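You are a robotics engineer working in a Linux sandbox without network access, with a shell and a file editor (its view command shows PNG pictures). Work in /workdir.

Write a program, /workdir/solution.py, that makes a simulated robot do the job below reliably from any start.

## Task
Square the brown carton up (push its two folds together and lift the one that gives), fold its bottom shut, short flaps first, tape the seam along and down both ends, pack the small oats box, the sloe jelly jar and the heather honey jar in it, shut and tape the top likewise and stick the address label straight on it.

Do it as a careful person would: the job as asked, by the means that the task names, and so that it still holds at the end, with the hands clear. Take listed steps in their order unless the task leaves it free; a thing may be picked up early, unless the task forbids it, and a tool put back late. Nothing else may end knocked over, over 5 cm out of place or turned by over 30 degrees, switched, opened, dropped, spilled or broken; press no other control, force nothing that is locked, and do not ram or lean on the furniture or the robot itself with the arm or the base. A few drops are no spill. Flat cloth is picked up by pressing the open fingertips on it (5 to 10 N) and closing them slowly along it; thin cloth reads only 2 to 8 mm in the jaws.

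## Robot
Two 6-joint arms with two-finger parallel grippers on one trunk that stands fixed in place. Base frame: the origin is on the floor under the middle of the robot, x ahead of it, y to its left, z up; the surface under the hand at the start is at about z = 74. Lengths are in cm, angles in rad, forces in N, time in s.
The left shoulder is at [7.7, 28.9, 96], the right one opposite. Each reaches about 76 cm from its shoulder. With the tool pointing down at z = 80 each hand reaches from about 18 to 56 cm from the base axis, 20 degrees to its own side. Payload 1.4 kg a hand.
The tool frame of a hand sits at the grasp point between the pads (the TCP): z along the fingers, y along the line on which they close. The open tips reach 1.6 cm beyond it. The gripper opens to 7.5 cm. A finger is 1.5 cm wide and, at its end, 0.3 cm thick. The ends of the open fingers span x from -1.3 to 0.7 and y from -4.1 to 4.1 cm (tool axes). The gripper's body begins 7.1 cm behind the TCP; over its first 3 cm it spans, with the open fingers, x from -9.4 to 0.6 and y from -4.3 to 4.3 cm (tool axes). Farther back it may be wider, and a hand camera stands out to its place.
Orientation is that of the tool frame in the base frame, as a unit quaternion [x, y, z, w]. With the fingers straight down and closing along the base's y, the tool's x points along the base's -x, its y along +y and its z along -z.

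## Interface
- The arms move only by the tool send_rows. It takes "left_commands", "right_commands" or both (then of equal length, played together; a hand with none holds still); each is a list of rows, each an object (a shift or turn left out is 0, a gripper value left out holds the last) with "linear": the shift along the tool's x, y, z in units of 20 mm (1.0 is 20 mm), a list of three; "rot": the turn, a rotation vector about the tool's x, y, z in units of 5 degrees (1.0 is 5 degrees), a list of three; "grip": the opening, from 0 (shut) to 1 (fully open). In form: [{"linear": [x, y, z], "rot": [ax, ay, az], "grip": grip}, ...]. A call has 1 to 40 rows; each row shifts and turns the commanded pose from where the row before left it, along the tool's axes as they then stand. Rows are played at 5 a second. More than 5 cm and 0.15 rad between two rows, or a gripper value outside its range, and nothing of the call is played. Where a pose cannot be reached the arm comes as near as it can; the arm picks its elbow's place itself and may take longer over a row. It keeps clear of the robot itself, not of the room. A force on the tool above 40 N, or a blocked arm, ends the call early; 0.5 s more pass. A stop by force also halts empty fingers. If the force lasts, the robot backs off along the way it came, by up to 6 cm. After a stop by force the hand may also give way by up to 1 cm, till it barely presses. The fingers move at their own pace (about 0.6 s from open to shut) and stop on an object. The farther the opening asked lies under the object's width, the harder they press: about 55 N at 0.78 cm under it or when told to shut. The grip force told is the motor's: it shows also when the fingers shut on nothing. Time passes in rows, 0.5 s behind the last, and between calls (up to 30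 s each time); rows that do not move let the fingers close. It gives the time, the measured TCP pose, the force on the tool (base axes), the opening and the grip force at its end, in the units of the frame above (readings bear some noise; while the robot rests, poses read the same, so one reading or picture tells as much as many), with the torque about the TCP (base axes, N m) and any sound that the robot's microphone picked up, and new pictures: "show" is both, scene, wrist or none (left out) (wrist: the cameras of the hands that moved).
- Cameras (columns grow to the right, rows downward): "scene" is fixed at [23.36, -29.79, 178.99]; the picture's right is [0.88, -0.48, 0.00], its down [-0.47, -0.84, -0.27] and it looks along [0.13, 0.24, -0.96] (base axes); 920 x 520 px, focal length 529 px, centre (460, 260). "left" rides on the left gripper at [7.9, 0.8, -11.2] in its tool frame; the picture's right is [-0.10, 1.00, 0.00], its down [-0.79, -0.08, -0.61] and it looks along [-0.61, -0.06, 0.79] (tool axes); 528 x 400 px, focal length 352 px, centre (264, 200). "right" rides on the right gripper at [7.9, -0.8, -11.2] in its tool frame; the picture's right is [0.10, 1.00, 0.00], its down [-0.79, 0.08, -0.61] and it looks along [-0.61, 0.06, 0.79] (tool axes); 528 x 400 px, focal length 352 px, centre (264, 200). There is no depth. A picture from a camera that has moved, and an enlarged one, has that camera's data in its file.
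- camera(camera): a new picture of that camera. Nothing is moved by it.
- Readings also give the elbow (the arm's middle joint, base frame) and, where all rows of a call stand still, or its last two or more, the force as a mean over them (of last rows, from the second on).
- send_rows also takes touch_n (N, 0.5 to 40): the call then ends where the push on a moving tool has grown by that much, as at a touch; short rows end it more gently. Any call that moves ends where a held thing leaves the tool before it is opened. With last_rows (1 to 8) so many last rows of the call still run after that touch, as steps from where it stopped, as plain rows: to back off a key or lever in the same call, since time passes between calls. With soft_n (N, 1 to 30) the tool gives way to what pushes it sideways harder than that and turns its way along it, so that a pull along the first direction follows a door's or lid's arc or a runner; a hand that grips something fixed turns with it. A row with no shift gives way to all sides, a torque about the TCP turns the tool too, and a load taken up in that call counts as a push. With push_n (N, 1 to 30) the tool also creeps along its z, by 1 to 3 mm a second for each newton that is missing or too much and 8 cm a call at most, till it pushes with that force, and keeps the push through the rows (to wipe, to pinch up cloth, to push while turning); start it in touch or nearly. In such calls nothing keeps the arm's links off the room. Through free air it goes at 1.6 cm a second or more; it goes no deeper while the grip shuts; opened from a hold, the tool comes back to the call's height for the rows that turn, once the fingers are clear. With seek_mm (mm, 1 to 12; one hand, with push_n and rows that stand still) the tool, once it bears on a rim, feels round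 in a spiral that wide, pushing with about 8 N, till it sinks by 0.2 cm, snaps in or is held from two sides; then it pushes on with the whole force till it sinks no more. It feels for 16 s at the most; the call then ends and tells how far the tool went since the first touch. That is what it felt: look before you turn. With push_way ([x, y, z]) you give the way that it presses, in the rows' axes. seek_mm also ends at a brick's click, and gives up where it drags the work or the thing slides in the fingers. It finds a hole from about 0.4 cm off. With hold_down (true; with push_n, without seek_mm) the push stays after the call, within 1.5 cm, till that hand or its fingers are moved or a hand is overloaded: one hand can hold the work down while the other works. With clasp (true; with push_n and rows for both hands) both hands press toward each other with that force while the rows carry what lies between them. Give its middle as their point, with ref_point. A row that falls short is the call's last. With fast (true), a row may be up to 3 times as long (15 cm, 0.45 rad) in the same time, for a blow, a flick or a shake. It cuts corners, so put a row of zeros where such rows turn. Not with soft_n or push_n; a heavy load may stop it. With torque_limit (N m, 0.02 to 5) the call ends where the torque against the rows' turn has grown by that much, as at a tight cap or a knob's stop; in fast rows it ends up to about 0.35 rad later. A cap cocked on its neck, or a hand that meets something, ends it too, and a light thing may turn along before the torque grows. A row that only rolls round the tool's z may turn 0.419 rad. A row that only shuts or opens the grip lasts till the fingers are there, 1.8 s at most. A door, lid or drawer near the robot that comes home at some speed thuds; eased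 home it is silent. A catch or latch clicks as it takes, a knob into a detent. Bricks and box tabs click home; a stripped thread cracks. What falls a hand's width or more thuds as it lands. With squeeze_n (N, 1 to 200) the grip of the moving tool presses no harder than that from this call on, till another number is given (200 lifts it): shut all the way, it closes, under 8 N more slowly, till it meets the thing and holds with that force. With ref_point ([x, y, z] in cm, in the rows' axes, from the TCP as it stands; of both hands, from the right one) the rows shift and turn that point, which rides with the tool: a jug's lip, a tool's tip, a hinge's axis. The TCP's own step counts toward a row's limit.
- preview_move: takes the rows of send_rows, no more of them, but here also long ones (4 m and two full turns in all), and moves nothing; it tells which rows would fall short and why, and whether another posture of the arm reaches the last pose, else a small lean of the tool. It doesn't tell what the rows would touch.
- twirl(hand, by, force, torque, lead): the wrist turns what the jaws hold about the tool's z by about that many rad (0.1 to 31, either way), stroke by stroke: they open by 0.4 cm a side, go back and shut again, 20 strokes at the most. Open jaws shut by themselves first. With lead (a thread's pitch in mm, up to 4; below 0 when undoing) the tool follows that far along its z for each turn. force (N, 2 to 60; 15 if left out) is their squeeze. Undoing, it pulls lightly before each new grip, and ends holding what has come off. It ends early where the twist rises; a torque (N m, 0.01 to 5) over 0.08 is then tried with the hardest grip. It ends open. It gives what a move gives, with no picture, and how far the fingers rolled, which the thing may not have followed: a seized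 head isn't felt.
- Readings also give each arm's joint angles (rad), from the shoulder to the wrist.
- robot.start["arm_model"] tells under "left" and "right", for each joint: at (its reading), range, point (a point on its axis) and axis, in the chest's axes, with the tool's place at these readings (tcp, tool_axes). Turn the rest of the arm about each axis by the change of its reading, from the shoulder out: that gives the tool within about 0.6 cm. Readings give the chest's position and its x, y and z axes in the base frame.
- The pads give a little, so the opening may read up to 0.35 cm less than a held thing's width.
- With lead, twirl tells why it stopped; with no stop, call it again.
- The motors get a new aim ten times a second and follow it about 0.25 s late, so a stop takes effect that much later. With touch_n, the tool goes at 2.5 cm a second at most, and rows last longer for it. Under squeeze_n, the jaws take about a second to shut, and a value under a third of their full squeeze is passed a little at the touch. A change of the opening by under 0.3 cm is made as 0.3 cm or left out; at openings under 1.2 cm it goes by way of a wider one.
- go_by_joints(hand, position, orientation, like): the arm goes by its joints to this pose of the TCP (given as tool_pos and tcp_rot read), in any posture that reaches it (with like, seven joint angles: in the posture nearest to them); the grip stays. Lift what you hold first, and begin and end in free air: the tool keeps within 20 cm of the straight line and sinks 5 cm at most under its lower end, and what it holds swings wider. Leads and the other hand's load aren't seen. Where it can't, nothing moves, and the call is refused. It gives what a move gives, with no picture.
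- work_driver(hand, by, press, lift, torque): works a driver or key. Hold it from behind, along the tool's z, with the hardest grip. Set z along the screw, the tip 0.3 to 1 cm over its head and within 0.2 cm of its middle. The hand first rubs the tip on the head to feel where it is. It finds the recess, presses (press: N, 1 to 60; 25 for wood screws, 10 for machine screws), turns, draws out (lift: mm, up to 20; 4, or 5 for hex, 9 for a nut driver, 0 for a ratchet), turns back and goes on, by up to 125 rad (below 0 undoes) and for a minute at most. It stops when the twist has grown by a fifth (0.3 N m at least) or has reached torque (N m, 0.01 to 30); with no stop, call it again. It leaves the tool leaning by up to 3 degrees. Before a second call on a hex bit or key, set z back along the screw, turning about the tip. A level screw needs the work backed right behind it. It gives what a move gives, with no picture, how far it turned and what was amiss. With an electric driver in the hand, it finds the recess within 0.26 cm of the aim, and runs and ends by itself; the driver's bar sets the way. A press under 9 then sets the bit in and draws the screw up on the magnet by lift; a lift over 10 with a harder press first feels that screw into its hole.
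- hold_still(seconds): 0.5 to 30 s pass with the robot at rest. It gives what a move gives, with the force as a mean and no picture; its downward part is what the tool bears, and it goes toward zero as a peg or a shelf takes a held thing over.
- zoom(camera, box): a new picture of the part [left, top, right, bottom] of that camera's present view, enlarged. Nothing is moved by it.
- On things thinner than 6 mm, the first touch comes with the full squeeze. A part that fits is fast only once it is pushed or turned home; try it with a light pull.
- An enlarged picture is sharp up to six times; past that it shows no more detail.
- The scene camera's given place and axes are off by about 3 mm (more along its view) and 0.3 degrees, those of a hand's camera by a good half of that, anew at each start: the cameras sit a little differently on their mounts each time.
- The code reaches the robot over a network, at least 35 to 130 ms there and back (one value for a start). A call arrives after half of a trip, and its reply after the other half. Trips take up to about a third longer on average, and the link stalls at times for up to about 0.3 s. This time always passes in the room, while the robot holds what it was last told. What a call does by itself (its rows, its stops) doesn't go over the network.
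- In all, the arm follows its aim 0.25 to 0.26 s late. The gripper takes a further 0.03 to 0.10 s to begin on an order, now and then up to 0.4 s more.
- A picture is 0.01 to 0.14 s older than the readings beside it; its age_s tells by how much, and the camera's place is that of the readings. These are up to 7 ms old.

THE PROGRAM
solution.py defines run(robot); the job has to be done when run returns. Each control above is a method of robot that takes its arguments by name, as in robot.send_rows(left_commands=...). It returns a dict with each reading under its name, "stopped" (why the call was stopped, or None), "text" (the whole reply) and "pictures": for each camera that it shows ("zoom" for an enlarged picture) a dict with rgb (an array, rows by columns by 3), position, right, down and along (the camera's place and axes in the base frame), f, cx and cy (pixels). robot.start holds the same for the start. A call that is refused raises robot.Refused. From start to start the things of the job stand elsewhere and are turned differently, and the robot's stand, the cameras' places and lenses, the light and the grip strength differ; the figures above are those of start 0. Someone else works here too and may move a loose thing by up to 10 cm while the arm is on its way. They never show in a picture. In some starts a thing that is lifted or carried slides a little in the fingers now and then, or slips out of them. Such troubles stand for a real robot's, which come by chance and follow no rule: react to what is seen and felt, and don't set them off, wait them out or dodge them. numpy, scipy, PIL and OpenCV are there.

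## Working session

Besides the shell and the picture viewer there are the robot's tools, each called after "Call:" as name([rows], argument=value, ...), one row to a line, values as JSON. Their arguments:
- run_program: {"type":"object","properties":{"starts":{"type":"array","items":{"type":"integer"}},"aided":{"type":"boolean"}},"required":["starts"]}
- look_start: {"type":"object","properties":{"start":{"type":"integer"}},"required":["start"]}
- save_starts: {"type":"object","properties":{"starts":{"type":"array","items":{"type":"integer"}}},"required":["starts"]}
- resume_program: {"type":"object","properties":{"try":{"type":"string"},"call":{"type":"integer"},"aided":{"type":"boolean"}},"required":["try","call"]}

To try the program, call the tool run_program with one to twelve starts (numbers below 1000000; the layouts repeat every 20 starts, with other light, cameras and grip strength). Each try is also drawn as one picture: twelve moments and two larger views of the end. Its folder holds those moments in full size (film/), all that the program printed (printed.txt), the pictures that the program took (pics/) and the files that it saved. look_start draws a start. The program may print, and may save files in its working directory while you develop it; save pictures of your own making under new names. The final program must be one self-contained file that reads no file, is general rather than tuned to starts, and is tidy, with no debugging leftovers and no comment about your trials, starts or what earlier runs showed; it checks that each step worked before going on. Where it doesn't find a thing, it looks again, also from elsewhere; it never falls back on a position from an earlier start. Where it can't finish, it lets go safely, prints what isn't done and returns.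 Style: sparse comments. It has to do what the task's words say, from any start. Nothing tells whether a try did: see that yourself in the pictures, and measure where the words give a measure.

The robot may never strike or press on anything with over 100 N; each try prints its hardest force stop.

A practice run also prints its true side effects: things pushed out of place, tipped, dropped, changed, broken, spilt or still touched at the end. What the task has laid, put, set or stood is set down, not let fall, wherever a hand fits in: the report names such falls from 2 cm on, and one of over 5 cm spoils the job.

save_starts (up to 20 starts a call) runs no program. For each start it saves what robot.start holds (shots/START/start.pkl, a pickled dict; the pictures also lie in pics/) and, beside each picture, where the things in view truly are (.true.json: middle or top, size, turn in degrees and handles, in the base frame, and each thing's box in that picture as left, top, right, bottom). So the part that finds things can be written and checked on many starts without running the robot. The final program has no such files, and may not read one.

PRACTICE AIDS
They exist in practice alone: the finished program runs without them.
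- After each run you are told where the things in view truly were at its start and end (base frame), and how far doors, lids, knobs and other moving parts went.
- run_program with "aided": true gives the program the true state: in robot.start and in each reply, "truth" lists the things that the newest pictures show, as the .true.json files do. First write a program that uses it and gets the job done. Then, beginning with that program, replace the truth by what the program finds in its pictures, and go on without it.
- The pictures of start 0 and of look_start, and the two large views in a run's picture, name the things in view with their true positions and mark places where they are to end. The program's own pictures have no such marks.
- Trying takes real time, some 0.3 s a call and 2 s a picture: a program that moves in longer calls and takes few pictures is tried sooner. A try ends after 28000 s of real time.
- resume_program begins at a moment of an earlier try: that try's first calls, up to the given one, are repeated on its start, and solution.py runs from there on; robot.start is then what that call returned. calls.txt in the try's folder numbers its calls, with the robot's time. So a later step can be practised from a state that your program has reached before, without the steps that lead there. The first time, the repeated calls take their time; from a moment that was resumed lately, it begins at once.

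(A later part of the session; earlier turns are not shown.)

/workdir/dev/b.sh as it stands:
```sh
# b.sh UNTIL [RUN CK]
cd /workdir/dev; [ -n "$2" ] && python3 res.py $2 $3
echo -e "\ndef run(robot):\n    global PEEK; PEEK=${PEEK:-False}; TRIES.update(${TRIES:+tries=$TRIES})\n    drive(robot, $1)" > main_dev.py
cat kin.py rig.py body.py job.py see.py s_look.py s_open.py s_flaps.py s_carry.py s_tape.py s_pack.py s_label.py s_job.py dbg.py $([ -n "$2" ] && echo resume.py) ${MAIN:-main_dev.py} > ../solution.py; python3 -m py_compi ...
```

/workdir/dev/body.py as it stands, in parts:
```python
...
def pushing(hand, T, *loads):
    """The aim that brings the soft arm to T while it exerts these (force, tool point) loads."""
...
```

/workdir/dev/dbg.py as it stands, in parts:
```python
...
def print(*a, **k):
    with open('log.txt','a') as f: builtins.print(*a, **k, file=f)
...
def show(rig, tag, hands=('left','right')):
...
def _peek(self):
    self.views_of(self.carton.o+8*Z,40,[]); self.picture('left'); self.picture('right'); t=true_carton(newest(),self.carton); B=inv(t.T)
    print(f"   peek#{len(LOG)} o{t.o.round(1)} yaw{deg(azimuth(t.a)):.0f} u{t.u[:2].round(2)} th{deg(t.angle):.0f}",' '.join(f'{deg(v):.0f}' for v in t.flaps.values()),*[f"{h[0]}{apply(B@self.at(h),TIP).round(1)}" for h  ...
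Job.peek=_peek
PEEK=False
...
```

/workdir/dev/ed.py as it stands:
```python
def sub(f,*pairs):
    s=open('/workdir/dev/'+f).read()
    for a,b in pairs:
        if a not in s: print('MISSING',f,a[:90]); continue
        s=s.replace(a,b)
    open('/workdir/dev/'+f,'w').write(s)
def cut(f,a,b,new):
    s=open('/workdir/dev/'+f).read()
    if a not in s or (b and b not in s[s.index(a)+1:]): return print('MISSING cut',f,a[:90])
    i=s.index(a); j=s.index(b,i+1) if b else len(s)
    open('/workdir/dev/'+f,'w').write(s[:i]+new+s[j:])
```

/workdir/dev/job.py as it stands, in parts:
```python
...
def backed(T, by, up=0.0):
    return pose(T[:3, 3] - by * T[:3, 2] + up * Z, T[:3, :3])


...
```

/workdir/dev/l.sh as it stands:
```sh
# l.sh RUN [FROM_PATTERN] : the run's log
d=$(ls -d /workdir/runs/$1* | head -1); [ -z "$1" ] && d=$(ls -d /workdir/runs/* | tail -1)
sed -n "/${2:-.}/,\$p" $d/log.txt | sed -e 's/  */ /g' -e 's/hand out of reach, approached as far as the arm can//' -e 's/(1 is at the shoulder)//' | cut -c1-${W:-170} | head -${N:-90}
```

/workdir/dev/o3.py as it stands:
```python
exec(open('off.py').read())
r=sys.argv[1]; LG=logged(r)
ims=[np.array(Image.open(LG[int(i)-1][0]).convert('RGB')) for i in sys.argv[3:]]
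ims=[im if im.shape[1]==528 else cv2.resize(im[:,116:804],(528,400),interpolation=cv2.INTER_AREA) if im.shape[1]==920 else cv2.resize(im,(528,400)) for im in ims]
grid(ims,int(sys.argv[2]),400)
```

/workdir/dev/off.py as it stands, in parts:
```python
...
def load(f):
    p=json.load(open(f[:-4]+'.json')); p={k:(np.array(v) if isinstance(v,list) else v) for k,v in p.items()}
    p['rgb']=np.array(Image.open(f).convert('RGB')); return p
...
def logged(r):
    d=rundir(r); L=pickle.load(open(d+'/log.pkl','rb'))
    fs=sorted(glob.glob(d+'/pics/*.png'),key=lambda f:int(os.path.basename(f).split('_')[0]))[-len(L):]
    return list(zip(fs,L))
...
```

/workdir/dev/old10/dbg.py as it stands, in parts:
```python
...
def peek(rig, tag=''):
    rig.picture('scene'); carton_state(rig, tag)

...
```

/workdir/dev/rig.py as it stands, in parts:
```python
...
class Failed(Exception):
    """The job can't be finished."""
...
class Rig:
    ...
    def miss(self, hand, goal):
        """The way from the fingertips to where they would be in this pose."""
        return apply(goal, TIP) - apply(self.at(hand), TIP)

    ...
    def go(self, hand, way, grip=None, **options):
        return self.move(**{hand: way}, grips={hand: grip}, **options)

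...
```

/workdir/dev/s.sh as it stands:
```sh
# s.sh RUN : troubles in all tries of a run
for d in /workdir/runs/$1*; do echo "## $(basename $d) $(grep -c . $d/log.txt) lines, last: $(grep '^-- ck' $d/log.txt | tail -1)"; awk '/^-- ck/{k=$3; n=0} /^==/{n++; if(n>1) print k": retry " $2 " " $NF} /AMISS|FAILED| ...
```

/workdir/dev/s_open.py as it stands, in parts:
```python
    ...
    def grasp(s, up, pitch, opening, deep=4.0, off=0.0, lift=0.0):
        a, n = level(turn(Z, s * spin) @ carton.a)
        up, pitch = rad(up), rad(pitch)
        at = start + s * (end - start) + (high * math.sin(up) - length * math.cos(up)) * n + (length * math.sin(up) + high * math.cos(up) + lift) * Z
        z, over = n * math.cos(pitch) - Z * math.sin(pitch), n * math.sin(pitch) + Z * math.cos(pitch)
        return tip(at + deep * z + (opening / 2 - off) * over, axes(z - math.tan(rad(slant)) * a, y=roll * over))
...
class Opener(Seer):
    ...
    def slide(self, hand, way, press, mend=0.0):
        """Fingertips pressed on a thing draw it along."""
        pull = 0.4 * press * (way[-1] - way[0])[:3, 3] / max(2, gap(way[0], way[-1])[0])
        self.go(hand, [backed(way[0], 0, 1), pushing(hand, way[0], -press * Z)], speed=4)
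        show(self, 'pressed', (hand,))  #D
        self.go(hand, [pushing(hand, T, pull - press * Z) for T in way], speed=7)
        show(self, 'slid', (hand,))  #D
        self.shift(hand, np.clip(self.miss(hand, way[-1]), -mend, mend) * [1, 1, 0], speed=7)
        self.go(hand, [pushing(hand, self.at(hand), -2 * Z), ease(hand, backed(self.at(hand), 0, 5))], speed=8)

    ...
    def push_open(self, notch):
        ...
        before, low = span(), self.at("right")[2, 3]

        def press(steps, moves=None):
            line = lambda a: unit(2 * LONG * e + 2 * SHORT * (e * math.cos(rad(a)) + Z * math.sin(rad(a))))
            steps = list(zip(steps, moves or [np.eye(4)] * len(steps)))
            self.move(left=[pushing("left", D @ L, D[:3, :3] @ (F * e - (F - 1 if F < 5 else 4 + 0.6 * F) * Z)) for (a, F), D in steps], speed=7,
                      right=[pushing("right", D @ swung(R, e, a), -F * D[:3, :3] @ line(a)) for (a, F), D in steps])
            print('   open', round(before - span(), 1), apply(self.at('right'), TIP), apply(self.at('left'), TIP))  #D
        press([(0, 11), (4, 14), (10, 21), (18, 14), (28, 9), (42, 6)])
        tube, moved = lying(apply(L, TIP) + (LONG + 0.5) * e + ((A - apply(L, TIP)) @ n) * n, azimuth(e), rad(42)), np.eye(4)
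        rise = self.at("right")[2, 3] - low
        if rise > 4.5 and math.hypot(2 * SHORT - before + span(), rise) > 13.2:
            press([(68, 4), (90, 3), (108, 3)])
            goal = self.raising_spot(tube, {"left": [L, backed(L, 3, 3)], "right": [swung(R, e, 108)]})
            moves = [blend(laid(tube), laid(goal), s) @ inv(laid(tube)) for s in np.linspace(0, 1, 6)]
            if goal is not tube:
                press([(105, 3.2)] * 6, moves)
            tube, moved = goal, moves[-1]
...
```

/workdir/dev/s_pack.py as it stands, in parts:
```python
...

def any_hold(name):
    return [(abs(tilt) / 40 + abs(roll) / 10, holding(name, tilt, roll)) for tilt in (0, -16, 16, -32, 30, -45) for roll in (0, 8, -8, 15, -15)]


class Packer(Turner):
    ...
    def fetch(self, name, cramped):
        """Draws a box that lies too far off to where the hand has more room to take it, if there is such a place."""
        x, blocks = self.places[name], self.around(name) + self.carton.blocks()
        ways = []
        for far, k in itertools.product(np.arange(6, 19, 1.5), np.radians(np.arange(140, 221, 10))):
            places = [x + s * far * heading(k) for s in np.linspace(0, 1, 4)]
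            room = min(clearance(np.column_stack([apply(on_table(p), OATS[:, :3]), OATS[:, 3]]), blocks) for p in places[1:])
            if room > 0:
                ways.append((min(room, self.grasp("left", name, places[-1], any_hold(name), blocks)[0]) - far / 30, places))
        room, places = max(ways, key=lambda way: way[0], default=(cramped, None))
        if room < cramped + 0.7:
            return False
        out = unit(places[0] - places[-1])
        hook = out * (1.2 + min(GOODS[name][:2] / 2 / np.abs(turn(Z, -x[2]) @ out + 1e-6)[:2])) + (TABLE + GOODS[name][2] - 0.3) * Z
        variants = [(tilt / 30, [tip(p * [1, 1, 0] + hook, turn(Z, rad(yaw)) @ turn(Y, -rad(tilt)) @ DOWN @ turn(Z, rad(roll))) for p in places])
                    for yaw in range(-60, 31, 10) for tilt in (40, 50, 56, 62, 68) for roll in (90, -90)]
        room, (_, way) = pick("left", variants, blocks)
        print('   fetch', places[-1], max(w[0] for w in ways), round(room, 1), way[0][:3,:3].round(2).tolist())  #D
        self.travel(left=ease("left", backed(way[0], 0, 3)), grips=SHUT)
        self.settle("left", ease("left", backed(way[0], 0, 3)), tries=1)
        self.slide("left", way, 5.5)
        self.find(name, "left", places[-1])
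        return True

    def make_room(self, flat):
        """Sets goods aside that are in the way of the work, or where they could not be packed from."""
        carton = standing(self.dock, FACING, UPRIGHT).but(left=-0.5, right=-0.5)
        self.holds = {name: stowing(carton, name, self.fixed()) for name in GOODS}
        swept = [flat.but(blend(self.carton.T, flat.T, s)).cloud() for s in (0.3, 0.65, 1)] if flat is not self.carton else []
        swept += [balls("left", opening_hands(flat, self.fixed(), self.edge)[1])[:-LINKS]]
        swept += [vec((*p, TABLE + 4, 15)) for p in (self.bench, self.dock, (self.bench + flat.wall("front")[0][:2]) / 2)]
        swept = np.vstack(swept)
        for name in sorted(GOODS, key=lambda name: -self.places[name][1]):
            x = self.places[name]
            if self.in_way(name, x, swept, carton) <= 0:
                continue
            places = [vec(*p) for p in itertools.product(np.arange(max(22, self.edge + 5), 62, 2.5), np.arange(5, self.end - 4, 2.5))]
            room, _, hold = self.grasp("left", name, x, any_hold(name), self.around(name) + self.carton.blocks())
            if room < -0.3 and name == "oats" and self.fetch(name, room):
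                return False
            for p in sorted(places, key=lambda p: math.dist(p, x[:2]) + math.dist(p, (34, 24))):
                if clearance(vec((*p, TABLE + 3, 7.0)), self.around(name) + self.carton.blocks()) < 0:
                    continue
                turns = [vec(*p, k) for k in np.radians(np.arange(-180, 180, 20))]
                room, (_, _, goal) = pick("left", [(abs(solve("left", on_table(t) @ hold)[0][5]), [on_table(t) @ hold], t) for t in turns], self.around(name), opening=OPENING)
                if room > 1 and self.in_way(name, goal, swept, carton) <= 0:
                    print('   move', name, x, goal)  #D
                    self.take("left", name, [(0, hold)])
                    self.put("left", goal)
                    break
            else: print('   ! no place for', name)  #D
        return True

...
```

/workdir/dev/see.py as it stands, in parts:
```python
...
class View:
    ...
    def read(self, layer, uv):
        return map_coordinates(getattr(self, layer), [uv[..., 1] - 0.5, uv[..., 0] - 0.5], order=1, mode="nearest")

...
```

```bash
cd /workdir/dev; N=32 W=200 ./l.sh 132_start72 "ck 1"; echo; N=60 W=150 ./l.sh 132_start64 "ck 2" | grep -E "table|open |==|AMISS|drag"; ./s.sh 132
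```

```text
-- ck 1 call 23 real 63
== prepare () t53
 look#19 slr [0.81] d0.13 o[ 53.4 -20.7 74.6] yaw-58 th2 err[-0.2 1.2] 0 th-1 flaps 0 0 0 -0 / 0 0 0 -0
 sites [ 42. -13.] [42. -9.] 33.5 41.5
 place 0.3 [ 43. -12.5] -81 False
 move sloe [41.1 7.92 -0. ] [38.5 30. 0. ]
 take sloe 2.0
 found sloe k0 0.70 true[41.1 7. 77.1] yaw58.0 tilt0 err[-0.2 1.5] -0
 [67.8] gripped | l [40.5 8.8 78.9] e[ 0.2 -0.1 0.3] r0.6 F[-2 1 0] w5.13
 in hand sloe [-0.51 -0.01 -0.08] [0. 0.2 0. ] 0.73
 found sloe k0 0.65 true[38.3 28.9 77.1] yaw88.0 tilt0 err[-0.2 1.2] -0
 fetch [58.81 5.25 1.72] 1.183309080662383 0.3 [[0.5, 0.48, 0.72], [0.87, -0.28, -0.41], [-0.0, 0.83, -0.56]]
 ! stop 88.7 stopped in row 14 (left hand): the arm was blocked (hand on something outside); the commanded pose is now the []
 AMISS stopped in row 14 (left hand): the arm was blocked (hand on something outside); the commanded pose i
== prepare () t97
 look#27 slr [0.78] d0.06 o[ 53.4 -20.7 74.6] yaw-58 th2 err[0. 0.9] 0 th-1 flaps 0 0 0 -0 / -0 0 -0 -0
 found oats k0 0.65 true[70.7 4.4 75.8] yaw-80.0 tilt0 err[-0. 0.8] 0
 found sloe k0 0.70 true[38.3 28.9 77.1] yaw88.0 tilt0 err[0.1 0.8] -0
 found honey k0 0.28 true[41.6 19. 77.1] yaw121.0 tilt0 err[0.1 0.9] 0
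 sites [ 42. -13.] [42. -9.] 33.5 41.5
 place 0.3 [ 43. -12.5] -81 False
 fetch [58.68 5.17 1.75] 1.145793843013319 0.3 [[0.5, 0.48, 0.72], [0.87, -0.28, -0.41], [-0.0, 0.83, -0.56]]
 [106.2] pressed | l [72.7 6.2 78. ] e[ 2.7 -1.1 6.9] r9.3 F[-3 1 7] w0.00
 ! stop 109.5 stopped in row 11 (left hand): the arm was blocked (hand on something outside); the commanded pose is now the []
 AMISS stopped in row 11 (left hand): the arm was blocked (hand on something outside); the commanded pose i
== prepare () t114
 look#33 slr [0.77] d0.07 o[ 53.4 -20.7 74.6] yaw-58 th2 err[0. 0.9] 0 th-2 flaps 0 0 0 -0 / -0 0 -0 -0
 found oats k0 0.63 true[59.7 4.8 75.8] yaw-81.0 tilt0 err[-0.1 0.9] -0
 found sloe k0 0.71 true[38.3 28.9 77.1] yaw88.0 tilt0 err[0.1 0.8] -0
 found honey k0 0.53 true[41.6 19. 77.1] yaw121.0 tilt0 err[0.1 0.8] 0
 sites [ 42. -13.] [42. -9.] 33.5 41.5
 place 0.3 [ 43. -12.5] -81 False

== open_up () t109
 drag 4 [-0.21 0.15 -0.97] [ 30.5 -22.5] -99
 [136.7] table | l [33.7 -8.5 75.4] e[ 0.3 -0.6 1.5] r2.0 F[-2 2 5] w0.00 | r [ 26.2 -52.1 75.8] e[ 0.3 -0. 1. ] r0.8 F[ 1 -2 6] w1.30
 open 6.2 [ 26.62 -40.82 83.32] [33.6 -9.45 73.98]
== open_up () t149
 [156.8] table | l [34.1 -6.6 75.4] e[ 0.2 -0.6 1.4] r1.7 F[2 0 4] w0.00 | r [ 25.1 -49.8 75.7] e[ 0.4 -0.1 0.9] r0.9 F[ 0 -1 6] w0.99
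 open 1.7 [ 25.11 -43.18 80.38] [34.03 -7.47 74. ]
 open 19.8 [ 28.33 -26.07 86.28] [34.2 -8.25 74.22]
 open 20.1 [ 39.07 -27.59 86.82] [39.19 -9.16 74.54]
== open_up () t178
 [184.8] table | l [32.8 -5.8 75.4] e[ 0.2 -0.6 1.3] r1.7 F[-1 1 4] w0.00 | r [ 25.6 -49.3 75.8] e[ 0.2 -0.1 1. ] r0.8 F[-1 0 6] w1.59
 open 6.3 [ 26.64 -38.35 83.34] [32.58 -6.78 73.98]
== open_up () t197
 [204.1] table | l [32.9 -4. 75.4] e[ 0.2 -0.5 1.2] r1.6 F[-2 1 5] w0.00 | r [ 25.8 -47.5 75.6] e[ 0.4 -0.1 0.7] r0.9 F[1 1 8] w0.80
 open 2.0 [ 26.29 -40.96 80.69] [32.77 -4.87 73.99]
 open 19.1 [ 29.98 -23.55 87.29] [33.03 -4.15 74.02]
 open 17.8 [ 40.18 -32.59 87.29] [ 38.39 -10.97 73.98]
== raise_tube () t226
## 132_start61 46 lines, last: -- ck 4 call 95 real 182
## 132_start64 91 lines, last: -- ck 4 call 184 real 324
2: retry open_up t149
2: retry open_up t178
2: retry open_up t197
## 132_start67 56 lines, last: -- ck 4 call 115 real 205
2: retry open_up t114
## 132_start71 56 lines, last: -- ck 4 call 126 real 212
## 132_start72 77 lines, last: -- ck 4 call 151 real 278
0: ! tight way 0.0 ('left', 'stand:2.0') ('right', 'b(75,-20):3.1')
1: ! stop 88.7 stopped in row 14 (left hand): the arm was blocked (hand on something outside); the commanded pose is now the 
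1: AMISS stopped in row 14 (left hand): the arm was blocked (hand on something outside); the commanded pose i
1: retry prepare t97
1: ! stop 109.5 stopped in row 11 (left hand): the arm was blocked (hand on something outside); the commanded pose is now the
1: AMISS stopped in row 11 (left hand): the arm was blocked (hand on something outside); the commanded pose i
1: retry prepare t114
```

```bash
cd /workdir/dev; N=12 W=200 ./l.sh 132_start72 "prepare () t114" | tail -6; N=3 W=200 ./l.sh 132_start72 "gripped.*w5.[3-9]";  N=22 W=170 ./l.sh 132_start64 "open_up () t149"; N=22 W=170 ./l.sh 132_start67 "ck 2"
```

```text
 place 0.3 [ 43. -12.5] -81 False
 move oats [59.65 5.69 1.72] [48.5 30. 1.4]
 take oats 0.2
 found oats k0 0.40 true[59.7 4.8 75.8] yaw-81.0 tilt0 err[-1.5 4.2] -0
 take oats 0.8
 found oats k2 0.36 true[59.7 4.8 75.8] yaw-81.0 tilt0 err[-0.1 0.9] -0
 [135.8] gripped | l [59.9 4.9 76.4] e[-0.2 0.1 0.6] r1.2 F[-3 2 2] w5.64
 in hand oats [-0.14 -0.02 0. ] [ 0. -0.1 -0. ] 0.12
 found oats k0 0.20 true[48. 28.4 78.5] yaw164.0 tilt90 err[-0.5 10.1] 15
== open_up () t149
 look#51 slr [0.61] d0.12 o[ 28.2 -28. 74.7] yaw-100 th2 err[-0.1 0.3] 1 th-1 flaps 0 1 0 -0 / 0 0 -0 0
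 place 2.0 [ 29.19 -20.32] -99 True
 place 2.0 [ 29.19 -20.32] -99 True
 look#54 slr [0.91] d0.16 o[ 28.2 -28. 74.7] yaw-100 th2 err[0.1 0.3] 1 th-1 flaps 0 1 0 -0 / 0 0 -0 0
 [156.8] table | l [34.1 -6.6 75.4] e[ 0.2 -0.6 1.4] r1.7 F[2 0 4] w0.00 | r [ 25.1 -49.8 75.7] e[ 0.4 -0.1 0.9] r0.9 F[ 0 -1 6] w0.99
 touch 41.5 [ 25.75 -48.38 74.2 ] [34. -7.64 73.95]
 touch 38.4 [ 24.43 -44.92 74.52] [33.98 -7.59 73.97]
 open 1.7 [ 25.11 -43.18 80.38] [34.03 -7.47 74. ]
 open 19.8 [ 28.33 -26.07 86.28] [34.2 -8.25 74.22]
 place 0.4 [ 38. -20.] -81 False
 open 20.1 [ 39.07 -27.59 86.82] [39.19 -9.16 74.54]
 look#57 slr [0.11 0.16 0.8 0.05] d0.12 o[ 29.3 -27.4 74.7] yaw-101 th2 err[0. 0.1] 0 th-2 flaps 0 -0 0 0 / -0 -0 -0 0
== open_up () t178
 look#60 slr [0.79] d0.12 o[ 29.3 -27.4 74.7] yaw-101 th2 err[0. 0.1] 0 th-2 flaps 0 -0 0 0 / -0 -0 -0 0
 place 2.1 [ 30.66 -19.91] -100 True
 place 2.1 [ 30.66 -19.91] -100 True
 look#63 slr [0.91] d0.15 o[ 29.3 -27.4 74.7] yaw-101 th2 err[0.1 0.3] 1 th-2 flaps 0 -0 0 0 / -0 -0 -0 0
 [184.8] table | l [32.8 -5.8 75.4] e[ 0.2 -0.6 1.3] r1.7 F[-1 1 4] w0.00 | r [ 25.6 -49.3 75.8] e[ 0.2 -0.1 1. ] r0.8 F[-1 0 6] w1.59
 touch 40.7 [ 26.37 -47.01 74.32] [32.58 -6.79 73.98]
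 touch 38.4 [ 25.51 -44.49 74.5 ] [32.56 -6.78 73.97]
 open 6.3 [ 26.64 -38.35 83.34] [32.58 -6.78 73.98]
-- ck 2 call 51 real 81
== open_up () t76
 look#29 s [0.77] d0.24 o[ 35.7 -23.7 74.6] yaw-110 th2 err[0.5 0.5] 0 th5 flaps 0 0 0 -0 / -0 0 0 0
 place 0.6 [ 35.5 -20. ] -108 False
 drag 4 [ 0. 0. -1.] [ 35.5 -20. ] -108
 look#32 slr [0.63] d0.14 o[ 35.7 -23.7 74.6] yaw-110 th2 err[0.5 0.7] 0 th3 flaps 0 0 0 -0 / 1 0 0 -1
 [85.3] pressed | r [ 35.8 -23.2 77.1] e[0.7 0.4 1.7] r1.8 F[-2 -2 10] w7.49
 [88.0] slid | r [ 32.3 -27.5 77.1] e[2.5 1.8 1.6] r6.6 F[ 6 4 12] w7.46
 look#35 slr [0.66] d0.10 o[ 32. -28. 74.6] yaw-108 th2 err[0.6 0.8] 0 th1 flaps 0 0 0 -0 / 0 0 -0 0
 place 2.0 [ 34.91 -20.14] -108 True
 look#38 slr [0.82] d0.08 o[ 32. -28. 74.6] yaw-108 th2 err[0.6 0.4] 1 th1 flaps 0 0 0 -0 / -0 0 -0 0
 [102.6] table | l [38.8 -6.9 75.7] e[ 0.2 -0.6 1.6] r1.7 F[0 0 5] w0.38 | r [ 22.7 -47.3 76.3] e[0.1 0.2 1.4] r0.9 F[-1 1 7] w1.28
 touch 39.3 [ 23.78 -44.36 74.94] [38.51 -7.83 74.22]
 touch 37.5 [ 23.61 -42.4 75.18] [38.47 -7.81 74.15]
 open 6.1 [ 25.4 -36.56 84.1 ] [38.5 -7.83 74.18]
 look#41 slr [0.51 0.78 0.81 0.33] d0.09 o[ 32.6 -26.3 74.6] yaw-114 th2 err[0.7 0.7] 1 th-1 flaps 1 0 -1 -0 / 0 0 -0 0
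== open_up () t114
 look#44 slr [0.79] d0.09 o[ 32.6 -26.3 74.6] yaw-114 th2 err[0.7 0.7] 1 th-1 flaps 1 0 -1 nan / 0 0 -0 0
 place 1.5 [ 36.26 -18.69] -113 True
 place 1.5 [ 36.26 -18.69] -113 True
 look#47 slr [0.81] d0.09 o[ 32.7 -26.3 74.6] yaw-114 th2 err[0.6 0.4] 1 th1 flaps 1 0 -1 nan / 0 0 -0 0
 [121.8] table | l [38.2 -4.6 75.7] e[ 0.1 -0.5 1.4] r1.4 F[-3 2 5] w0.38 | r [ 28. -47.5 76.3] e[ 0.3 -0.1 1.4] r0.8 F[ 0 -1 7] w0.98
```

```bash
cd /workdir/dev; cat > p1.py <<'EOF'
exec(open('ed.py').read())
sub('s_open.py',("""        press([(0, 11), (4, 14), (10, 21), (18, 14), (28, 9), (42, 6)])
""","""        if PEEK:  #D
            for st in [(0, 11), (0, 21), (2, 21), (4, 21), (6, 21), (10, 21), (18, 14), (28, 9), (42, 6), (55, 5), (68, 4)]:  #D
                print(st); press([st]); show(self, 'st', ('right',)); self.peek()  #D
            raise Failed('x')  #D
        press([(0, 11), (4, 14), (10, 21), (18, 14), (28, 9), (42, 6)])
"""))
EOF
python3 p1.py; sed -i 's/th{deg(t.angle):.0f}",/th{deg(t.angle):.1f}",/' dbg.py; PEEK=True TRIES=1 ./b.sh 3 132_start64 2; python3 - <<'EOF'
exec(open('off.py').read())
LG=logged('132_start72')
for i,(f,l) in enumerate(LG):
    if 118<l['last']['time']<160: print(i+1,l['cam'],round(l['last']['time']),end='; ')
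EOF
```

```text
132_start64 call 85
built
37 scene 119; 38 left 119; 39 scene 120; 40 left 120; 41 scene 124; 42 left 124; 43 scene 125; 44 left 125; 45 right 125; 46 scene 129; 47 left 129; 48 left 144; 49 scene 151; 50 left 151; 51 scene 151; 52 right 151; 
```

Call:
resume_program(try="132_start64", call=85, aided=true)

```text
start 64: the program ran to its end; ended at 154 s after 66 calls; force stops 0; side effects: parcel is still touched; picture: runs/133_start64/film.png
truly, at the start (base frame, cm): brown carton middle [38.0, -22.9, 74.2], turned -79.0 degrees; small oats box middle [22.5, 12.3, 75.8], turned -65.0 degrees; brown carton inside top [33.6, -23.7, 81.8], turned -79.0 degrees; sloe jelly jar middle [34.3, 1.7, 77.1], turned 156.0 degrees; heather honey jar middle [20.8, -5.6, 77.1], turned -68.0 degrees; address label middle [48.3, 9.3, 81.5], turned -104.0 degrees; brown carton front bottom flap middle [29.3, -24.5, 74.2], turned to 0.0 degrees (shut 90.0, open 0.0); brown carton left bottom flap middle [29.0, -21.0, 74.8], turned to 0.0 degrees (shut 90.0, open 0.0); brown carton left wall middle [37.3, -19.4, 74.8], turned to 2.0 degrees (shut 90.0, open 0.0); brown carton back bottom flap middle [32.1, -39.3, 75.1], turned to 0.0 degrees (shut 90.0, open 0.0); brown carton back wall middle [40.8, -37.6, 75.1], turned to 178.0 degrees (shut 90.0, open 0.0); brown carton right bottom flap middle [33.1, -42.6, 74.4], turned to -0.0 degrees (shut 90.0, open 0.0); brown carton right wall middle [41.5, -41.1, 74.4], turned to 2.0 degrees (shut 90.0, open 0.0); brown carton left top flap middle [45.7, -17.8, 74.8], turned to 0.0 degrees (shut 90.0, open 0.0); brown carton front top flap middle [46.7, -21.2, 74.2], turned to 0.0 degrees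 (shut 90.0, open 0.0); brown carton back top flap middle [49.5, -35.9, 75.1], turned to 0.0 degrees (shut 90.0, open 0.0)
truly, at the end (base frame, cm): brown carton middle [29.8, -21.3, 74.2], turned -101.0 degrees; small oats box middle [32.1, 19.3, 75.8], turned 19.0 degrees; brown carton inside top [25.5, -20.4, 81.9], turned -101.0 degrees; sloe jelly jar middle [42.0, 26.7, 77.1], turned -158.0 degrees; address label middle [48.3, 9.3, 81.5], turned -104.0 degrees; brown carton left wall middle [30.5, -17.9, 74.9], turned to 2.3 degrees (shut 90.0, open 0.0); brown carton left top flap middle [38.8, -19.6, 74.9], turned to 0.0 degrees (shut 90.0, open 0.0); brown carton back wall middle [26.9, -36.0, 75.2], turned to 177.7 degrees (shut 90.0, open 0.0); brown carton right wall middle [26.2, -39.5, 74.5], turned to 2.3 degrees (shut 90.0, open 0.0); brown carton front top flap middle [38.5, -23.1, 74.2], turned to 0.3 degrees (shut 90.0, open 0.0); brown carton left bottom flap middle [22.2, -16.2, 74.9], turned to 0.0 degrees (shut 90.0, open 0.0); brown carton back top flap middle [35.6, -37.8, 75.2], turned to 0.0 degrees (shut 90.0, open 0.0); brown carton right top flap middle [34.5, -41.1, 74.5], turned to 0.1 degrees (shut 90.0, open 0.0); brown carton back bottom flap middle [18.2, -34.3, 75.1], turned to 0.6 degrees (shut 90.0, open 0.0); brown carton right bottom flap middle [17.8, -37.8, 74.5], turned to -0.1 degrees (shut 90.0, open 0.0); brown carton front bottom flap middle [21.1, -19.6, 74.2], turned to 0.1 degrees (shut 90.0, open 0.0)
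truly, parts that move: brown carton front bottom flap turns from 90 (shut) to 0 (open) degrees: 0 at the start, 0 to 0.1 on the way, 0.1 at the end; brown carton left bottom flap turns from 90 (shut) to 0 (open) degrees: 0 at the start, 0 to 0 on the way, 0 at the end; brown carton left wall turns from 90 (shut) to 0 (open) degrees: 2 at the start, 2 to 19.8 on the way, 2.3 at the end; brown carton back bottom flap turns from 90 (shut) to 0 (open) degrees: 0 at the start, 0 to 2.3 on the way, 0.6 at the end; brown carton back wall turns from 90 (shut) to 0 (open) degrees: 178 at the start, 160.2 to 178 on the way, 177.7 at the end; brown carton right bottom flap turns from 90 (shut) to 0 (open) degrees: -0 at the start, -0.9 to -0 on the way, -0.1 at the end; brown carton right wall turns from 90 (shut) to 0 (open) degrees: 2 at the start, 2 to 19.8 on the way, 2.3 at the end; brown carton left top flap turns from 90 (shut) to 0 (open) degrees: 0 at the start, 0 to 0 on the way, 0 at the end
FAILED 2 open the carton x
```

```bash
cd /workdir/dev; N=60 W=170 ./l.sh 133 "table" | grep -v "^ open" | cut -c1-120; python3 o3.py 132_start72 3 37 38 46 47 48 50
```

```text
 [136.8] table | l [33.8 -8.6 75.4] e[ 0.3 -0.6 1.5] r1.8 F[-3 4 5] w0.00 | r [ 26.5 -52.2 75.8] e[ 0.3 -0.1 1.1] r0.8 F
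 touch 40.9 [ 27.1 -49.89 74.31] [33.7 -9.51 73.95]
 touch 38.1 [ 25.83 -46.95 74.51] [33.68 -9.47 73.98]
(0, 11)
 [140.6] st | r [ 26. -47.2 75.9] e[ 0.8 -5.4 -1.5] r12.6 F[ -3 -14 5] w1.22
 peek#14 o[ 28.8 -28.1 74.6] yaw-99 u[-0.99 0.16] th2.1 nan 0 0 -0 l[-19.1 -0.7 -1.8] r[18.5 -0.1 -0.6]
(0, 21)
 [142.2] st | r [ 26. -47.2 75.9] e[ 1.2 -7.1 -2.4] r17.6 F[ -1 -17 2] w1.19
 peek#17 o[ 28.8 -28.1 74.6] yaw-99 u[-0.99 0.16] th2.1 nan 0 0 -0 l[-18.8 -0.6 -1.8] r[18.5 -0.1 -0.6]
(2, 21)
 [143.3] st | r [ 26. -47.2 76. ] e[ 1.1 -7.1 -2.9] r18.2 F[ -3 -17 0] w1.18
 peek#20 o[ 28.8 -28.1 74.6] yaw-99 u[-0.99 0.16] th2.1 nan 0 0 -0 l[-18.9 -0.6 -1.8] r[18.5 -0. -0.6]
(4, 21)
 [144.5] st | r [ 26.1 -47.2 76. ] e[ 1.1 -7.1 -3.4] r18.7 F[ -1 -16 -2] w1.19
 peek#23 o[ 28.8 -28.1 74.6] yaw-99 u[-0.99 0.16] th2.2 nan 0 0 -0 l[-18.8 -0.6 -1.8] r[18.5 0. -0.6]
(6, 21)
 [145.7] st | r [ 26.2 -47.2 76.3] e[ 1.2 -7.3 -3.7] r19.4 F[ -3 -15 -1] w1.18
 peek#26 o[ 28.8 -28.1 74.8] yaw-99 u[-0.99 0.16] th3.2 nan 0 0 -0 l[-18.8 -0.8 -1.8] r[18.5 0.1 -0.7]
(10, 21)
 [146.8] st | r [ 26.2 -47.1 77.3] e[ 1. -7.4 -3.7] r20.2 F[ -3 -16 0] w1.18
 peek#29 o[ 28.7 -28. 75.3] yaw-100 u[-0.99 0.17] th7.2 nan 0 0 -0 l[-18.8 -1.3 -1.8] r[18.5 0.7 -0.8]
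(18, 14)
 [148.3] st | r [ 25.8 -46.8 79.1] e[ 0.3 -6.5 -3.2] r17.4 F[ -3 -14 0] w1.20
 peek#32 o[ 28.5 -27.8 76.2] yaw-100 u[-0.98 0.18] th14.1 nan 0 0 -0 l[-18.8 -2.2 -1.8] r[18.4 1.6 -0.8]
(28, 9)
 [149.6] st | r [ 25.8 -46.5 80.6] e[-0.3 -4.7 -2.7] r12.7 F[-3 -7 -2] w1.23
 peek#35 o[ 28.5 -27.6 76.9] yaw-100 u[-0.98 0.18] th19.9 nan 2 0 -1 l[-18.7 -3. -1.8] r[18.3 2.3 -0.8]
(42, 6)
 [151.0] st | r [ 26.7 -41.7 84.4] e[ 0. -0.4 -0.7] r1.4 F[ 1 -1 0] w1.31
 peek#38 o[ 28.4 -28.1 74.6] yaw-100 u[-0.98 0.18] th2.1 nan 1 0 -0 l[-19.2 -0.6 -1.9] r[12.6 8.5 -0.8]
(55, 5)
 [152.3] st | r [ 27.1 -39.7 86.3] e[ 0. -0.3 -0.4] r0.9 F[ 1 -2 -1] w1.31
 peek#41 o[ 28.4 -28.1 74.6] yaw-100 u[-0.98 0.18] th2.1 nan 1 0 -0 l[-19.3 -0.7 -1.9] r[10.6 10.4 -0.8]
(68, 4)
 [153.7] st | r [ 27.2 -37.2 87.6] e[-0.2 -0.1 -0.2] r0.9 F[ 2 -2 0] w1.31
 peek#44 o[ 28.3 -28.7 74.7] yaw-101 u[-0.98 0.2 ] th2.4 nan 1 0 -0 l[-19.6 -0.6 -1.8] r[ 7.5 11.7 -0.6]
FAILED x
```

View /workdir/pics/z.jpg

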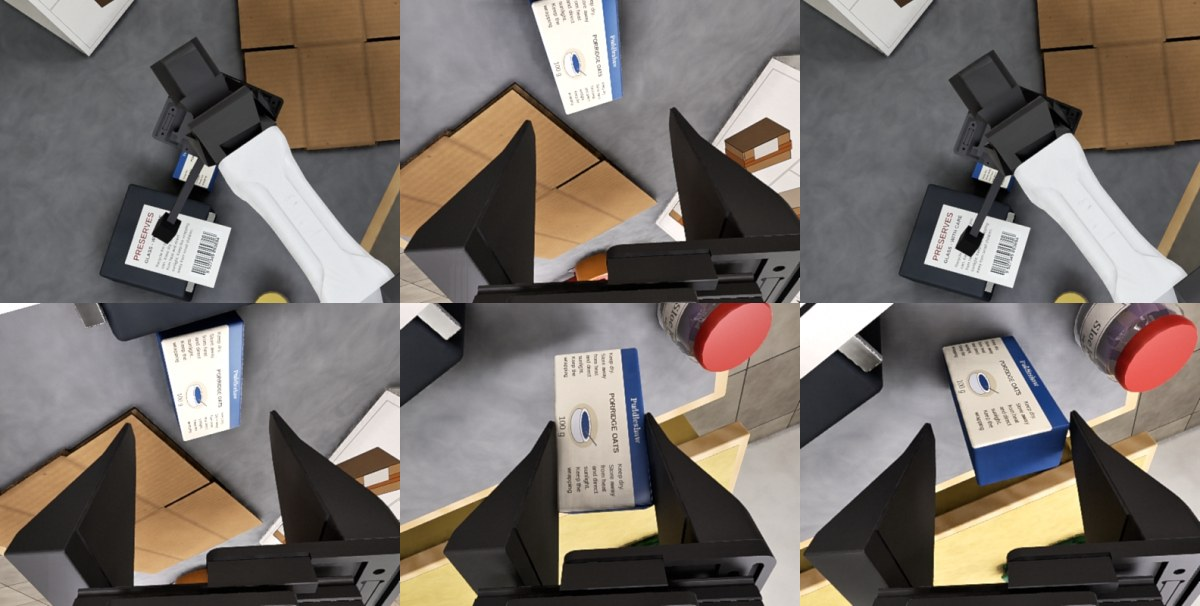

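```bash
cd /workdir/dev; python3 - <<'EOF'
exec(open('off.py').read())
LG=logged('132_start72')
for i in (38,47,48,50):
    f,l=LG[i-1]; p=load(f); t=[t for t in l['truth'] if 'oats' in t['name']][0]
    print(i,l['left'][:3,3].round(1),'z',l['left'][:3,2].round(2),'x',l['left'][:3,0].round(2),'cam',p['along'].round(2),t['centre'],t['yaw'],t['tilt'],l['last']['left_width'])
EOF
cat see.py
```

```text
38 [57.2  7.3 82.7] z [ 0.24 -0.23 -0.94] x [-0.07  0.97 -0.25] cam [ 0.16 -0.76 -0.62] [59.7, 4.8, 75.8] -81.0 0 7.46
47 [57.7  7.5 83.2] z [ 0.26 -0.24 -0.94] x [-0.08  0.96 -0.27] cam [ 0.19 -0.76 -0.62] [59.7, 4.8, 75.8] -81.0 0 7.46
48 [48.3 29.1 84. ] z [-0.21  0.32 -0.93] x [-0.25 -0.93 -0.26] cam [ 0.03  0.82 -0.58] [48.0, 29.4, 82.4] 47.0 68 4.84
50 [48.9 28.3 82.2] z [-0.21  0.32 -0.92] x [-0.25 -0.93 -0.26] cam [ 0.02  0.82 -0.58] [48.0, 28.4, 78.5] 164.0 90 7.48


# ---------------------------------------------------------------- seeing

def ramp(value, low, high):
    return np.clip((value - low) / (high - low), 0, 1)


def pixels(pic, step=1):
    v, u = np.mgrid[0:pic["rgb"].shape[0]:step, 0:pic["rgb"].shape[1]:step]
    return np.stack([u, v], -1) + 0.5


def table_top(pic):
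    """Log colours of the pixels where the table must be."""
    uv = pixels(pic, 3)
    x, y, _ = np.moveaxis(on_level(pic, uv, TABLE), -1, 0)
    log = np.log(cv2.blur(pic["rgb"].astype(np.float32), (5, 5))[::3, ::3] + 1)
    return log[(x > 30) & (x < 78) & (y > -70) & (y < 35) & (ray(pic, uv)[..., 2] < 0) & (log[..., 1] > 4.1) & (log[..., 1] < 5.3)]


def table_colour(pics):
    log = np.vstack([table_top(pic) for pic in pics])
    warm = log[:, 0] - log[:, 2]
    return np.median(log[warm < np.percentile(warm, 20) + 0.1], 0)


def corners(frame, size):
    return apply(frame, vec(*itertools.product((-0.5, 0.5), repeat=3)) * size)


class View:
    """A picture with its colours measured against the table's, and how far each pixel sees before the robot hides it."""

    def __init__(self, pic, grey, hiding):
        self.pic, self.eye = pic, pic["position"]
        top = table_top(pic) - grey
        plain = top[np.ptp(top, axis=1) < 0.1, 1]
        grey = grey + (np.median(plain) if len(plain) > 1500 else 0)
        log = np.log(cv2.GaussianBlur(pic["rgb"].astype(np.float32), (0, 0), 0.8) / np.exp(grey).astype(np.float32) + 0.05)
        light, red, yellow = log[..., 1], log[..., 0] - log[..., 1], log[..., 1] - log[..., 2]
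        self.light, self.warm, self.brown = light, red + yellow, ramp(red + yellow, 0.12, 0.55)
        self.scarlet = ramp(red - 0.6 * yellow, 0.3, 0.7)
        self.gold = ramp(yellow - 1.5 * red, 0.05, 0.3) * ramp(light, -0.1, 0.15) * ramp(yellow, 0.15, 0.35)
        self.white = ramp(light, 0.2, 0.45) * ramp(red + yellow, 0.4, 0.2)
        self.packet = np.maximum(self.white, ramp(-red - yellow, 0.35, 0.7))
        self.rim = np.maximum(self.white, self.brown)
        self.cover = np.full(light.shape, 999, np.float32)
        depths = (hiding[:, :3] - self.eye) @ pic["along"]
        for (*centre, r), depth in sorted(zip(hiding.tolist(), depths), key=lambda ball: -ball[1]):
            if depth > r + 1:
                wide = pic["f"] * r * np.linalg.norm(centre - self.eye) / depth ** 2
                cv2.circle(self.cover, project(pic, centre).astype(int).tolist(), int(wide + 1), float(depth - r), -1)

    def hide(self, parts, grow=1.0, ahead=3):
        for frame, size in parts:
            points = corners(frame, size + 2 * grow)
            depth = ((points - self.eye) @ self.pic["along"]).min()
            if depth > 2:
                mask = cv2.fillConvexPoly(np.zeros(self.cover.shape, np.uint8), cv2.convexHull(project(self.pic, points).astype(np.int32)), 1)
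                self.cover[(mask > 0) & (self.cover > depth - ahead)] = depth - ahead

    def read(self, layer, uv):
        return map_coordinates(getattr(self, layer), [uv[..., 1] - 0.5, uv[..., 0] - 0.5], order=1, mode="nearest")

    def clear(self, uv, depth, border=3):
        """Whether these pixels are in the picture and show what lies at that depth."""
        within = np.clip(uv, border, vec(*self.cover.shape[::-1]) - border)
        return (within == uv).all(-1) & (depth > 4) & (self.cover[within[..., 1].astype(int), within[..., 0].astype(int)] > depth)

    def cast(self, uv, frames, sizes):
        """Depth of the first box behind each pixel, and which it is (-1: none)."""
        d = ray(self.pic, uv) @ frames[:, :3, :3] + 1e-9
        o = np.einsum("nj,njk->nk", self.eye - frames[:, :3, 3], frames[:, :3, :3])[:, None]
        middle, half = -o / d, sizes[:, None] / 2 / np.abs(d)
        near, far = (middle - half).max(-1), (middle + half).min(-1)
        depth = np.where((near < far) & (near > 0), near, np.inf)
        return depth.min(0), np.where(np.isfinite(depth.min(0)), depth.argmin(0), -1)

    def outline(self, frames, sizes):
        """Places on the boxes' common outline: box, place on it, pixel, outward normal and pixels to a cm."""
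        box, local, way = [], [], []
        for i, size in enumerate(sizes):
            for k in np.flatnonzero(size > 1):
                for signs in itertools.product((-0.5, 0.5), repeat=2):
                    for s in (np.arange(n := int(size[k] / 1.2)) + 0.5) / n - 0.5:
                        box.append(i), local.append((*signs[:k], s, *signs[k:]) * size), way.append(frames[i, :3, k])
        box, local = np.array(box), np.array(local)
        p = placed(frames[box], local)
        depth = np.maximum((p - self.eye) @ self.pic["along"], 1)
        uv, scale = project(self.pic, p), self.pic["f"] / depth
        normal = (project(self.pic, p + 0.1 * np.array(way)) - uv) @ vec((0, 1), (-1, 0))
        length = np.linalg.norm(normal, axis=1)
        normal /= length[:, None] + 1e-9
        empty = lambda cm, keep: self.cast((uv + cm * scale[:, None] * normal)[keep], frames, sizes)[1] < 0
        keep = np.flatnonzero((length > 0.03 * scale) & self.clear(uv, depth))
        one, other = empty(0.03, keep), empty(-0.03, keep)
        normal[keep[other]] *= -1
        keep = keep[one != other]
        keep = keep[empty(0.6, keep)]
        keep = keep[~empty(-0.5, keep)]
        return box[keep], local[keep], uv[keep], normal[keep], scale[keep]

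    def steps(self, layer, uv, normal, scale, reach):
        """How far out, in cm, the layer steps down best, and by how much."""
        cm = np.linspace(-reach - 0.5, reach + 0.5, 61)
        along = uv[:, None] + (scale[:, None] * cm)[..., None] * normal[:, None]
        n = max(2, round(0.45 / (cm[1] - cm[0])))
        taper = np.arange(n, 0, -1) / (n * (n + 1) / 2)
        fall = correlate1d(self.read(layer, along), np.r_[taper[::-1], 0, -taper], axis=1, mode="nearest")
        best = (fall - 0.3 * (cm / (reach + 0.5)) ** 2).argmax(1).clip(1, 59)
        a, b, c = (fall[np.arange(len(uv)), best + k] for k in (-1, 0, 1))
        return cm[best] + (cm[1] - cm[0]) * np.clip((c - a) / (2 * np.maximum(2 * b - a - c, 1e-3)), -1, 1), b


def placed(frames, local):
    return np.einsum("nij,nj->ni", frames[:, :3, :3], local) + frames[:, :3, 3]


def boxes(parts):
    return tuple(np.array(column) for column in zip(*parts))


def fit(views, shape, start, spread, layer, reaches=(3, 2, 1.2, 0.7, 0.4), expected=None, warp=None):
    """Moves the boxes that shape(x) gives onto the outlines in the views; warp(x, view) is what a view has amiss.
    Gives x, how uncertain it is and the share of the outline that was met."""
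    x, expected, prior = np.array(start, float), start if expected is None else expected, np.diag(1 / np.square(spread))
    for reach in reaches:
        xs = np.vstack([x, x + 1e-3 * np.eye(len(x))])
        shapes = [boxes(shape(one)) for one in xs]
        J, miss, strength = [], [], []
        for view in views:
            frames, *nudged = [warp(one, view) @ F if warp else F for one, (F, _) in zip(xs, shapes)]
            box, local, uv, normal, scale = view.outline(frames, shapes[0][1])
            off, fall = view.steps(layer, uv, normal, scale, reach)
            J.append(np.column_stack([((project(view.pic, placed(F[box], local)) - uv) * normal).sum(1) / scale / 1e-3 for F in nudged]))
            miss.append(off), strength.append(ramp(fall, 0.15, 0.5))
        J, miss, strength = np.vstack(J), np.concatenate(miss), np.concatenate(strength)
        step = np.zeros(len(x))
        for width in reach * vec(1, 0.6, 0.4, 0.3):
            weight = strength / (1 + ((miss - J @ step) / width) ** 2) ** 2 / (0.25 + reach / 3) ** 2
            doubt = np.linalg.inv(J.T @ (weight[:, None] * J) + prior)
            step = doubt @ (J.T @ (weight * miss) + prior @ (expected - x))
        x += step
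    return x, np.sqrt(np.diag(doubt)), (strength * (np.abs(miss - J @ step) < 0.25)).sum() / (len(miss) + 3)


def chart(views, layer, xs, ys, z):
    """The layer as seen from above at this height, and where it is known."""
    points = np.stack([*np.meshgrid(xs, ys, indexing="ij"), np.full((len(xs), len(ys)), z)], -1)
    total, weight = np.zeros((2, len(xs), len(ys)))
    for view in views:
        uv, depth = np.nan_to_num(project(view.pic, points)), (points - view.eye) @ view.pic["along"]
        trust = view.clear(uv, depth) * np.minimum(view.pic["f"] / np.maximum(depth, 1), 10) * (view.eye[2] - z) / np.linalg.norm(points - view.eye, axis=-1)
        total, weight = total + trust * view.read(layer, uv), weight + trust
    return (total / (weight + 1e-6)).astype(np.float32), (weight > 0).astype(np.float32)


def footprint(parts, yaw, cell, n):
    mask = np.zeros((2 * n + 1,) * 2, np.uint8)
    for part in parts:
        drawn = (corners(*part) @ turn(Z, yaw).T)[:, 1::-1] / cell + n
        cv2.fillConvexPoly(mask, cv2.convexHull(np.round(16 * drawn).astype(np.int32)), 1, shift=4)
    return mask


def search(views, layer, parts, area, yaws, blind=()):
    """By how much the level parts stand out from what is round them (but for `blind`), at their best places and turns."""
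    points = np.vstack([corners(*part) for part in parts])
    radius = np.linalg.norm(points[:, :2], axis=1).max()
    cell, ring = (0.5, 1.5) if radius < 18 else (1.0, 2.0)
    n = int((radius + ring) / cell) + 1
    xs, ys = (np.arange(low - n * cell, high + n * cell, cell) for low, high in area)
    seen, known = chart(views, layer, xs, ys, TABLE + points[:, 2].mean())
    mean = lambda mask, least: np.divide(*(np.maximum(cv2.filter2D(a, -1, mask / mask.sum()), b) for a, b in ((seen, 0), (known, least))))
    scores = []
    for yaw in np.radians(yaws):
        inside = footprint(parts, yaw, cell, n)
        away = cv2.distanceTransform(1 - inside, cv2.DIST_L2, 3) * cell
        scores.append((mean(inside, 0.7) - mean((away > cell) & (away <= cell + ring) & (footprint(blind, yaw, cell, n) == 0), 0.3))[n:-n, n:-n])
    score, turns = np.max(scores, 0), np.argmax(scores, 0)
    for _ in range(3):
        i, j = np.unravel_index(score.argmax(), score.shape)
        yield score[i, j], vec(xs[n + i], ys[n + j], rad(yaws[turns[i, j]]))
        score[max(0, i - n // 2):i + n // 2, max(0, j - n // 2):j + n // 2] = -1


def disc(centre, across, height):
    return [(pose(centre, turn(Z, rad(a))), vec(across, 0.27 * across, height)) for a in range(0, 180, 30)]


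def on_table(x):
    return pose((x[0], x[1], TABLE), turn(Z, x[2]))


def lay(x, parts):
    return [(on_table(x) @ frame, size) for frame, size in parts]


def slab(centre, size):
    return [(pose(centre), vec(*size))]


def table_edge(views, axis, outward):
    """Where the table's pale rim begins along these places on an axis, or None."""
    spans = [np.arange(36, 70, 1.0), np.arange(-65, 30, 1.0)]
    spans[axis] = outward
    seen, known = (np.moveaxis(a, axis, 0) for a in chart(views, "rim", *spans, TABLE))
    both = known[4:] * known[:-4]
    share = ((seen[4:] - seen[:-4]).clip(0) * both).sum(1) / np.maximum(both.sum(1), 15)
    return spans[axis][4 + np.argmax(share > 0.3)] if share.max() > 0.3 else None


# The layer that shows a thing, its parts in that layer, the turns to try, and the room that it takes.
SHEET = pose(R=turn(Y, rad(20))) @ pose((0, 0, 14.1))
HANDLE = slab((0.6, 0.2, 2.9), (12.4, 2.4, 2.4))
JAR = slab((0, 0, 3.1), (5.2, 5.2, 6.2))
LOOKS = {
    "leaflet": ("white", slab((3, 0, 0), (6, 42, 0.1)), range(-40, 41, 5), [(SHEET @ pose(X), vec(2, 42, 28.2))]),
    "label": ("white", slab((0, 0, 7.5), (11.4, 7.6, 0.02)), range(-90, 90, 6),
              slab((2.6, 0, 3.7), (11.8, 12, 7.4)) + slab((0, 0, 7.5), (11.4, 7.6, 0.2))),
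    "gun": ("scarlet", HANDLE + disc((13, 2.8, 5.5), 7.4, 0.1), range(0, 360, 6),
            HANDLE + disc((13, 2.8, 2.9), 10.7, 5.8) + slab((20, -2, 2.9), (9, 6, 5.8))),
    "flat": ("brown", slab((7.5, 0, 0.45), (37.2, 25.0, 0.9)), range(-150, -29, 4), []),
    "sloe": ("scarlet", disc((0, 0, 5.7), 4.6, 1.0), [0], JAR),
    "honey": ("gold", disc((0, 0, 5.7), 4.6, 1.0), [0], JAR),
    "oats": ("packet", slab((0, 0, 1.8), (9, 5, 3.6)), range(0, 180, 10), slab((0, 0, 1.8), (9, 5, 3.6))),
}
EVERYWHERE = (16, 84), (-82, 42)


def spot(views, name, area=EVERYWHERE):
    """Place and turn of a thing on the table, or None."""
    layer, parts, yaws, _ = LOOKS[name]
    outline, blind = ([(SHEET, vec(0.1, 42, 28.2))], slab((14, 0, 0), (20, 60, 1))) if name == "leaflet" else (parts, ())
    best = 0.1, None
    for score, x in search(views, layer, parts, area, yaws, blind):
        if score > max(0.35, best[0]):
            x, doubt, share = fit(views, lambda x: lay(x, outline), x, (2, 2, 0.2 if len(yaws) > 1 else 1e-3), layer, (2, 1.2, 0.7, 0.4))
            if score * share > best[0] and (doubt < (0.5, 0.5, 0.06)).all():
                best = score * share, x
    spot.last = best[0]  #D
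    return best[1]
```

```bash
cd /workdir/dev; cat > p1.py <<'EOF'
exec(open('ed.py').read())
sub('s_open.py',("[(0, 11), (0, 21), (2, 21), (4, 21), (6, 21), (10, 21), (18, 14), (28, 9), (42, 6), (55, 5), (68, 4)]","[(0, 11), (4, 21), (10, 21), (18, 21), (28, 16), (35, 13), (42, 11), (55, 8), (68, 6), (90, 4), (108, 3)]"),
("""        self.go(hand, [backed(way[0], 0, 1), pushing(hand, way[0], -press * Z)], speed=4)
""","""        self.go(hand, [backed(way[0], 0, 1), pushing(hand, way[0], -0.6 * press * Z)], speed=4)
        way = [backed(T, 0, max(0, -self.miss(hand, way[0])[2])) for T in way]
"""),
("for T in way], speed=7)\n        show(self, 'slid'","for T in way], speed=6)\n        show(self, 'slid'"))
sub('s_pack.py',("np.arange(6, 19, 1.5)","np.arange(6, 25, 1.5)"),("""places[-1], any_hold(name), blocks)[0]) - far / 30""","""places[-1], any_hold(name, [0]), blocks)[0]) - far / 30"""),
("def any_hold(name):","def any_hold(name, rolls=(0, 8, -8, 15, -15)):"),("for roll in (0, 8, -8, 15, -15)]","for roll in rolls]"),
("""self.slide("left", way, 5.5)""","""self.slide("left", way, 4.5)"""),
("""            room, _, hold = self.grasp("left", name, x, any_hold(name), self""","""            room, _, hold = self.grasp("left", name, x, any_hold(name, (0, 8, -8)) if name == "oats" else any_hold(name), self"""))
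EOF
python3 p1.py; PEEK=True TRIES=1 ./b.sh 3 132_start64 2
```

```text
132_start64 call 85
built
```

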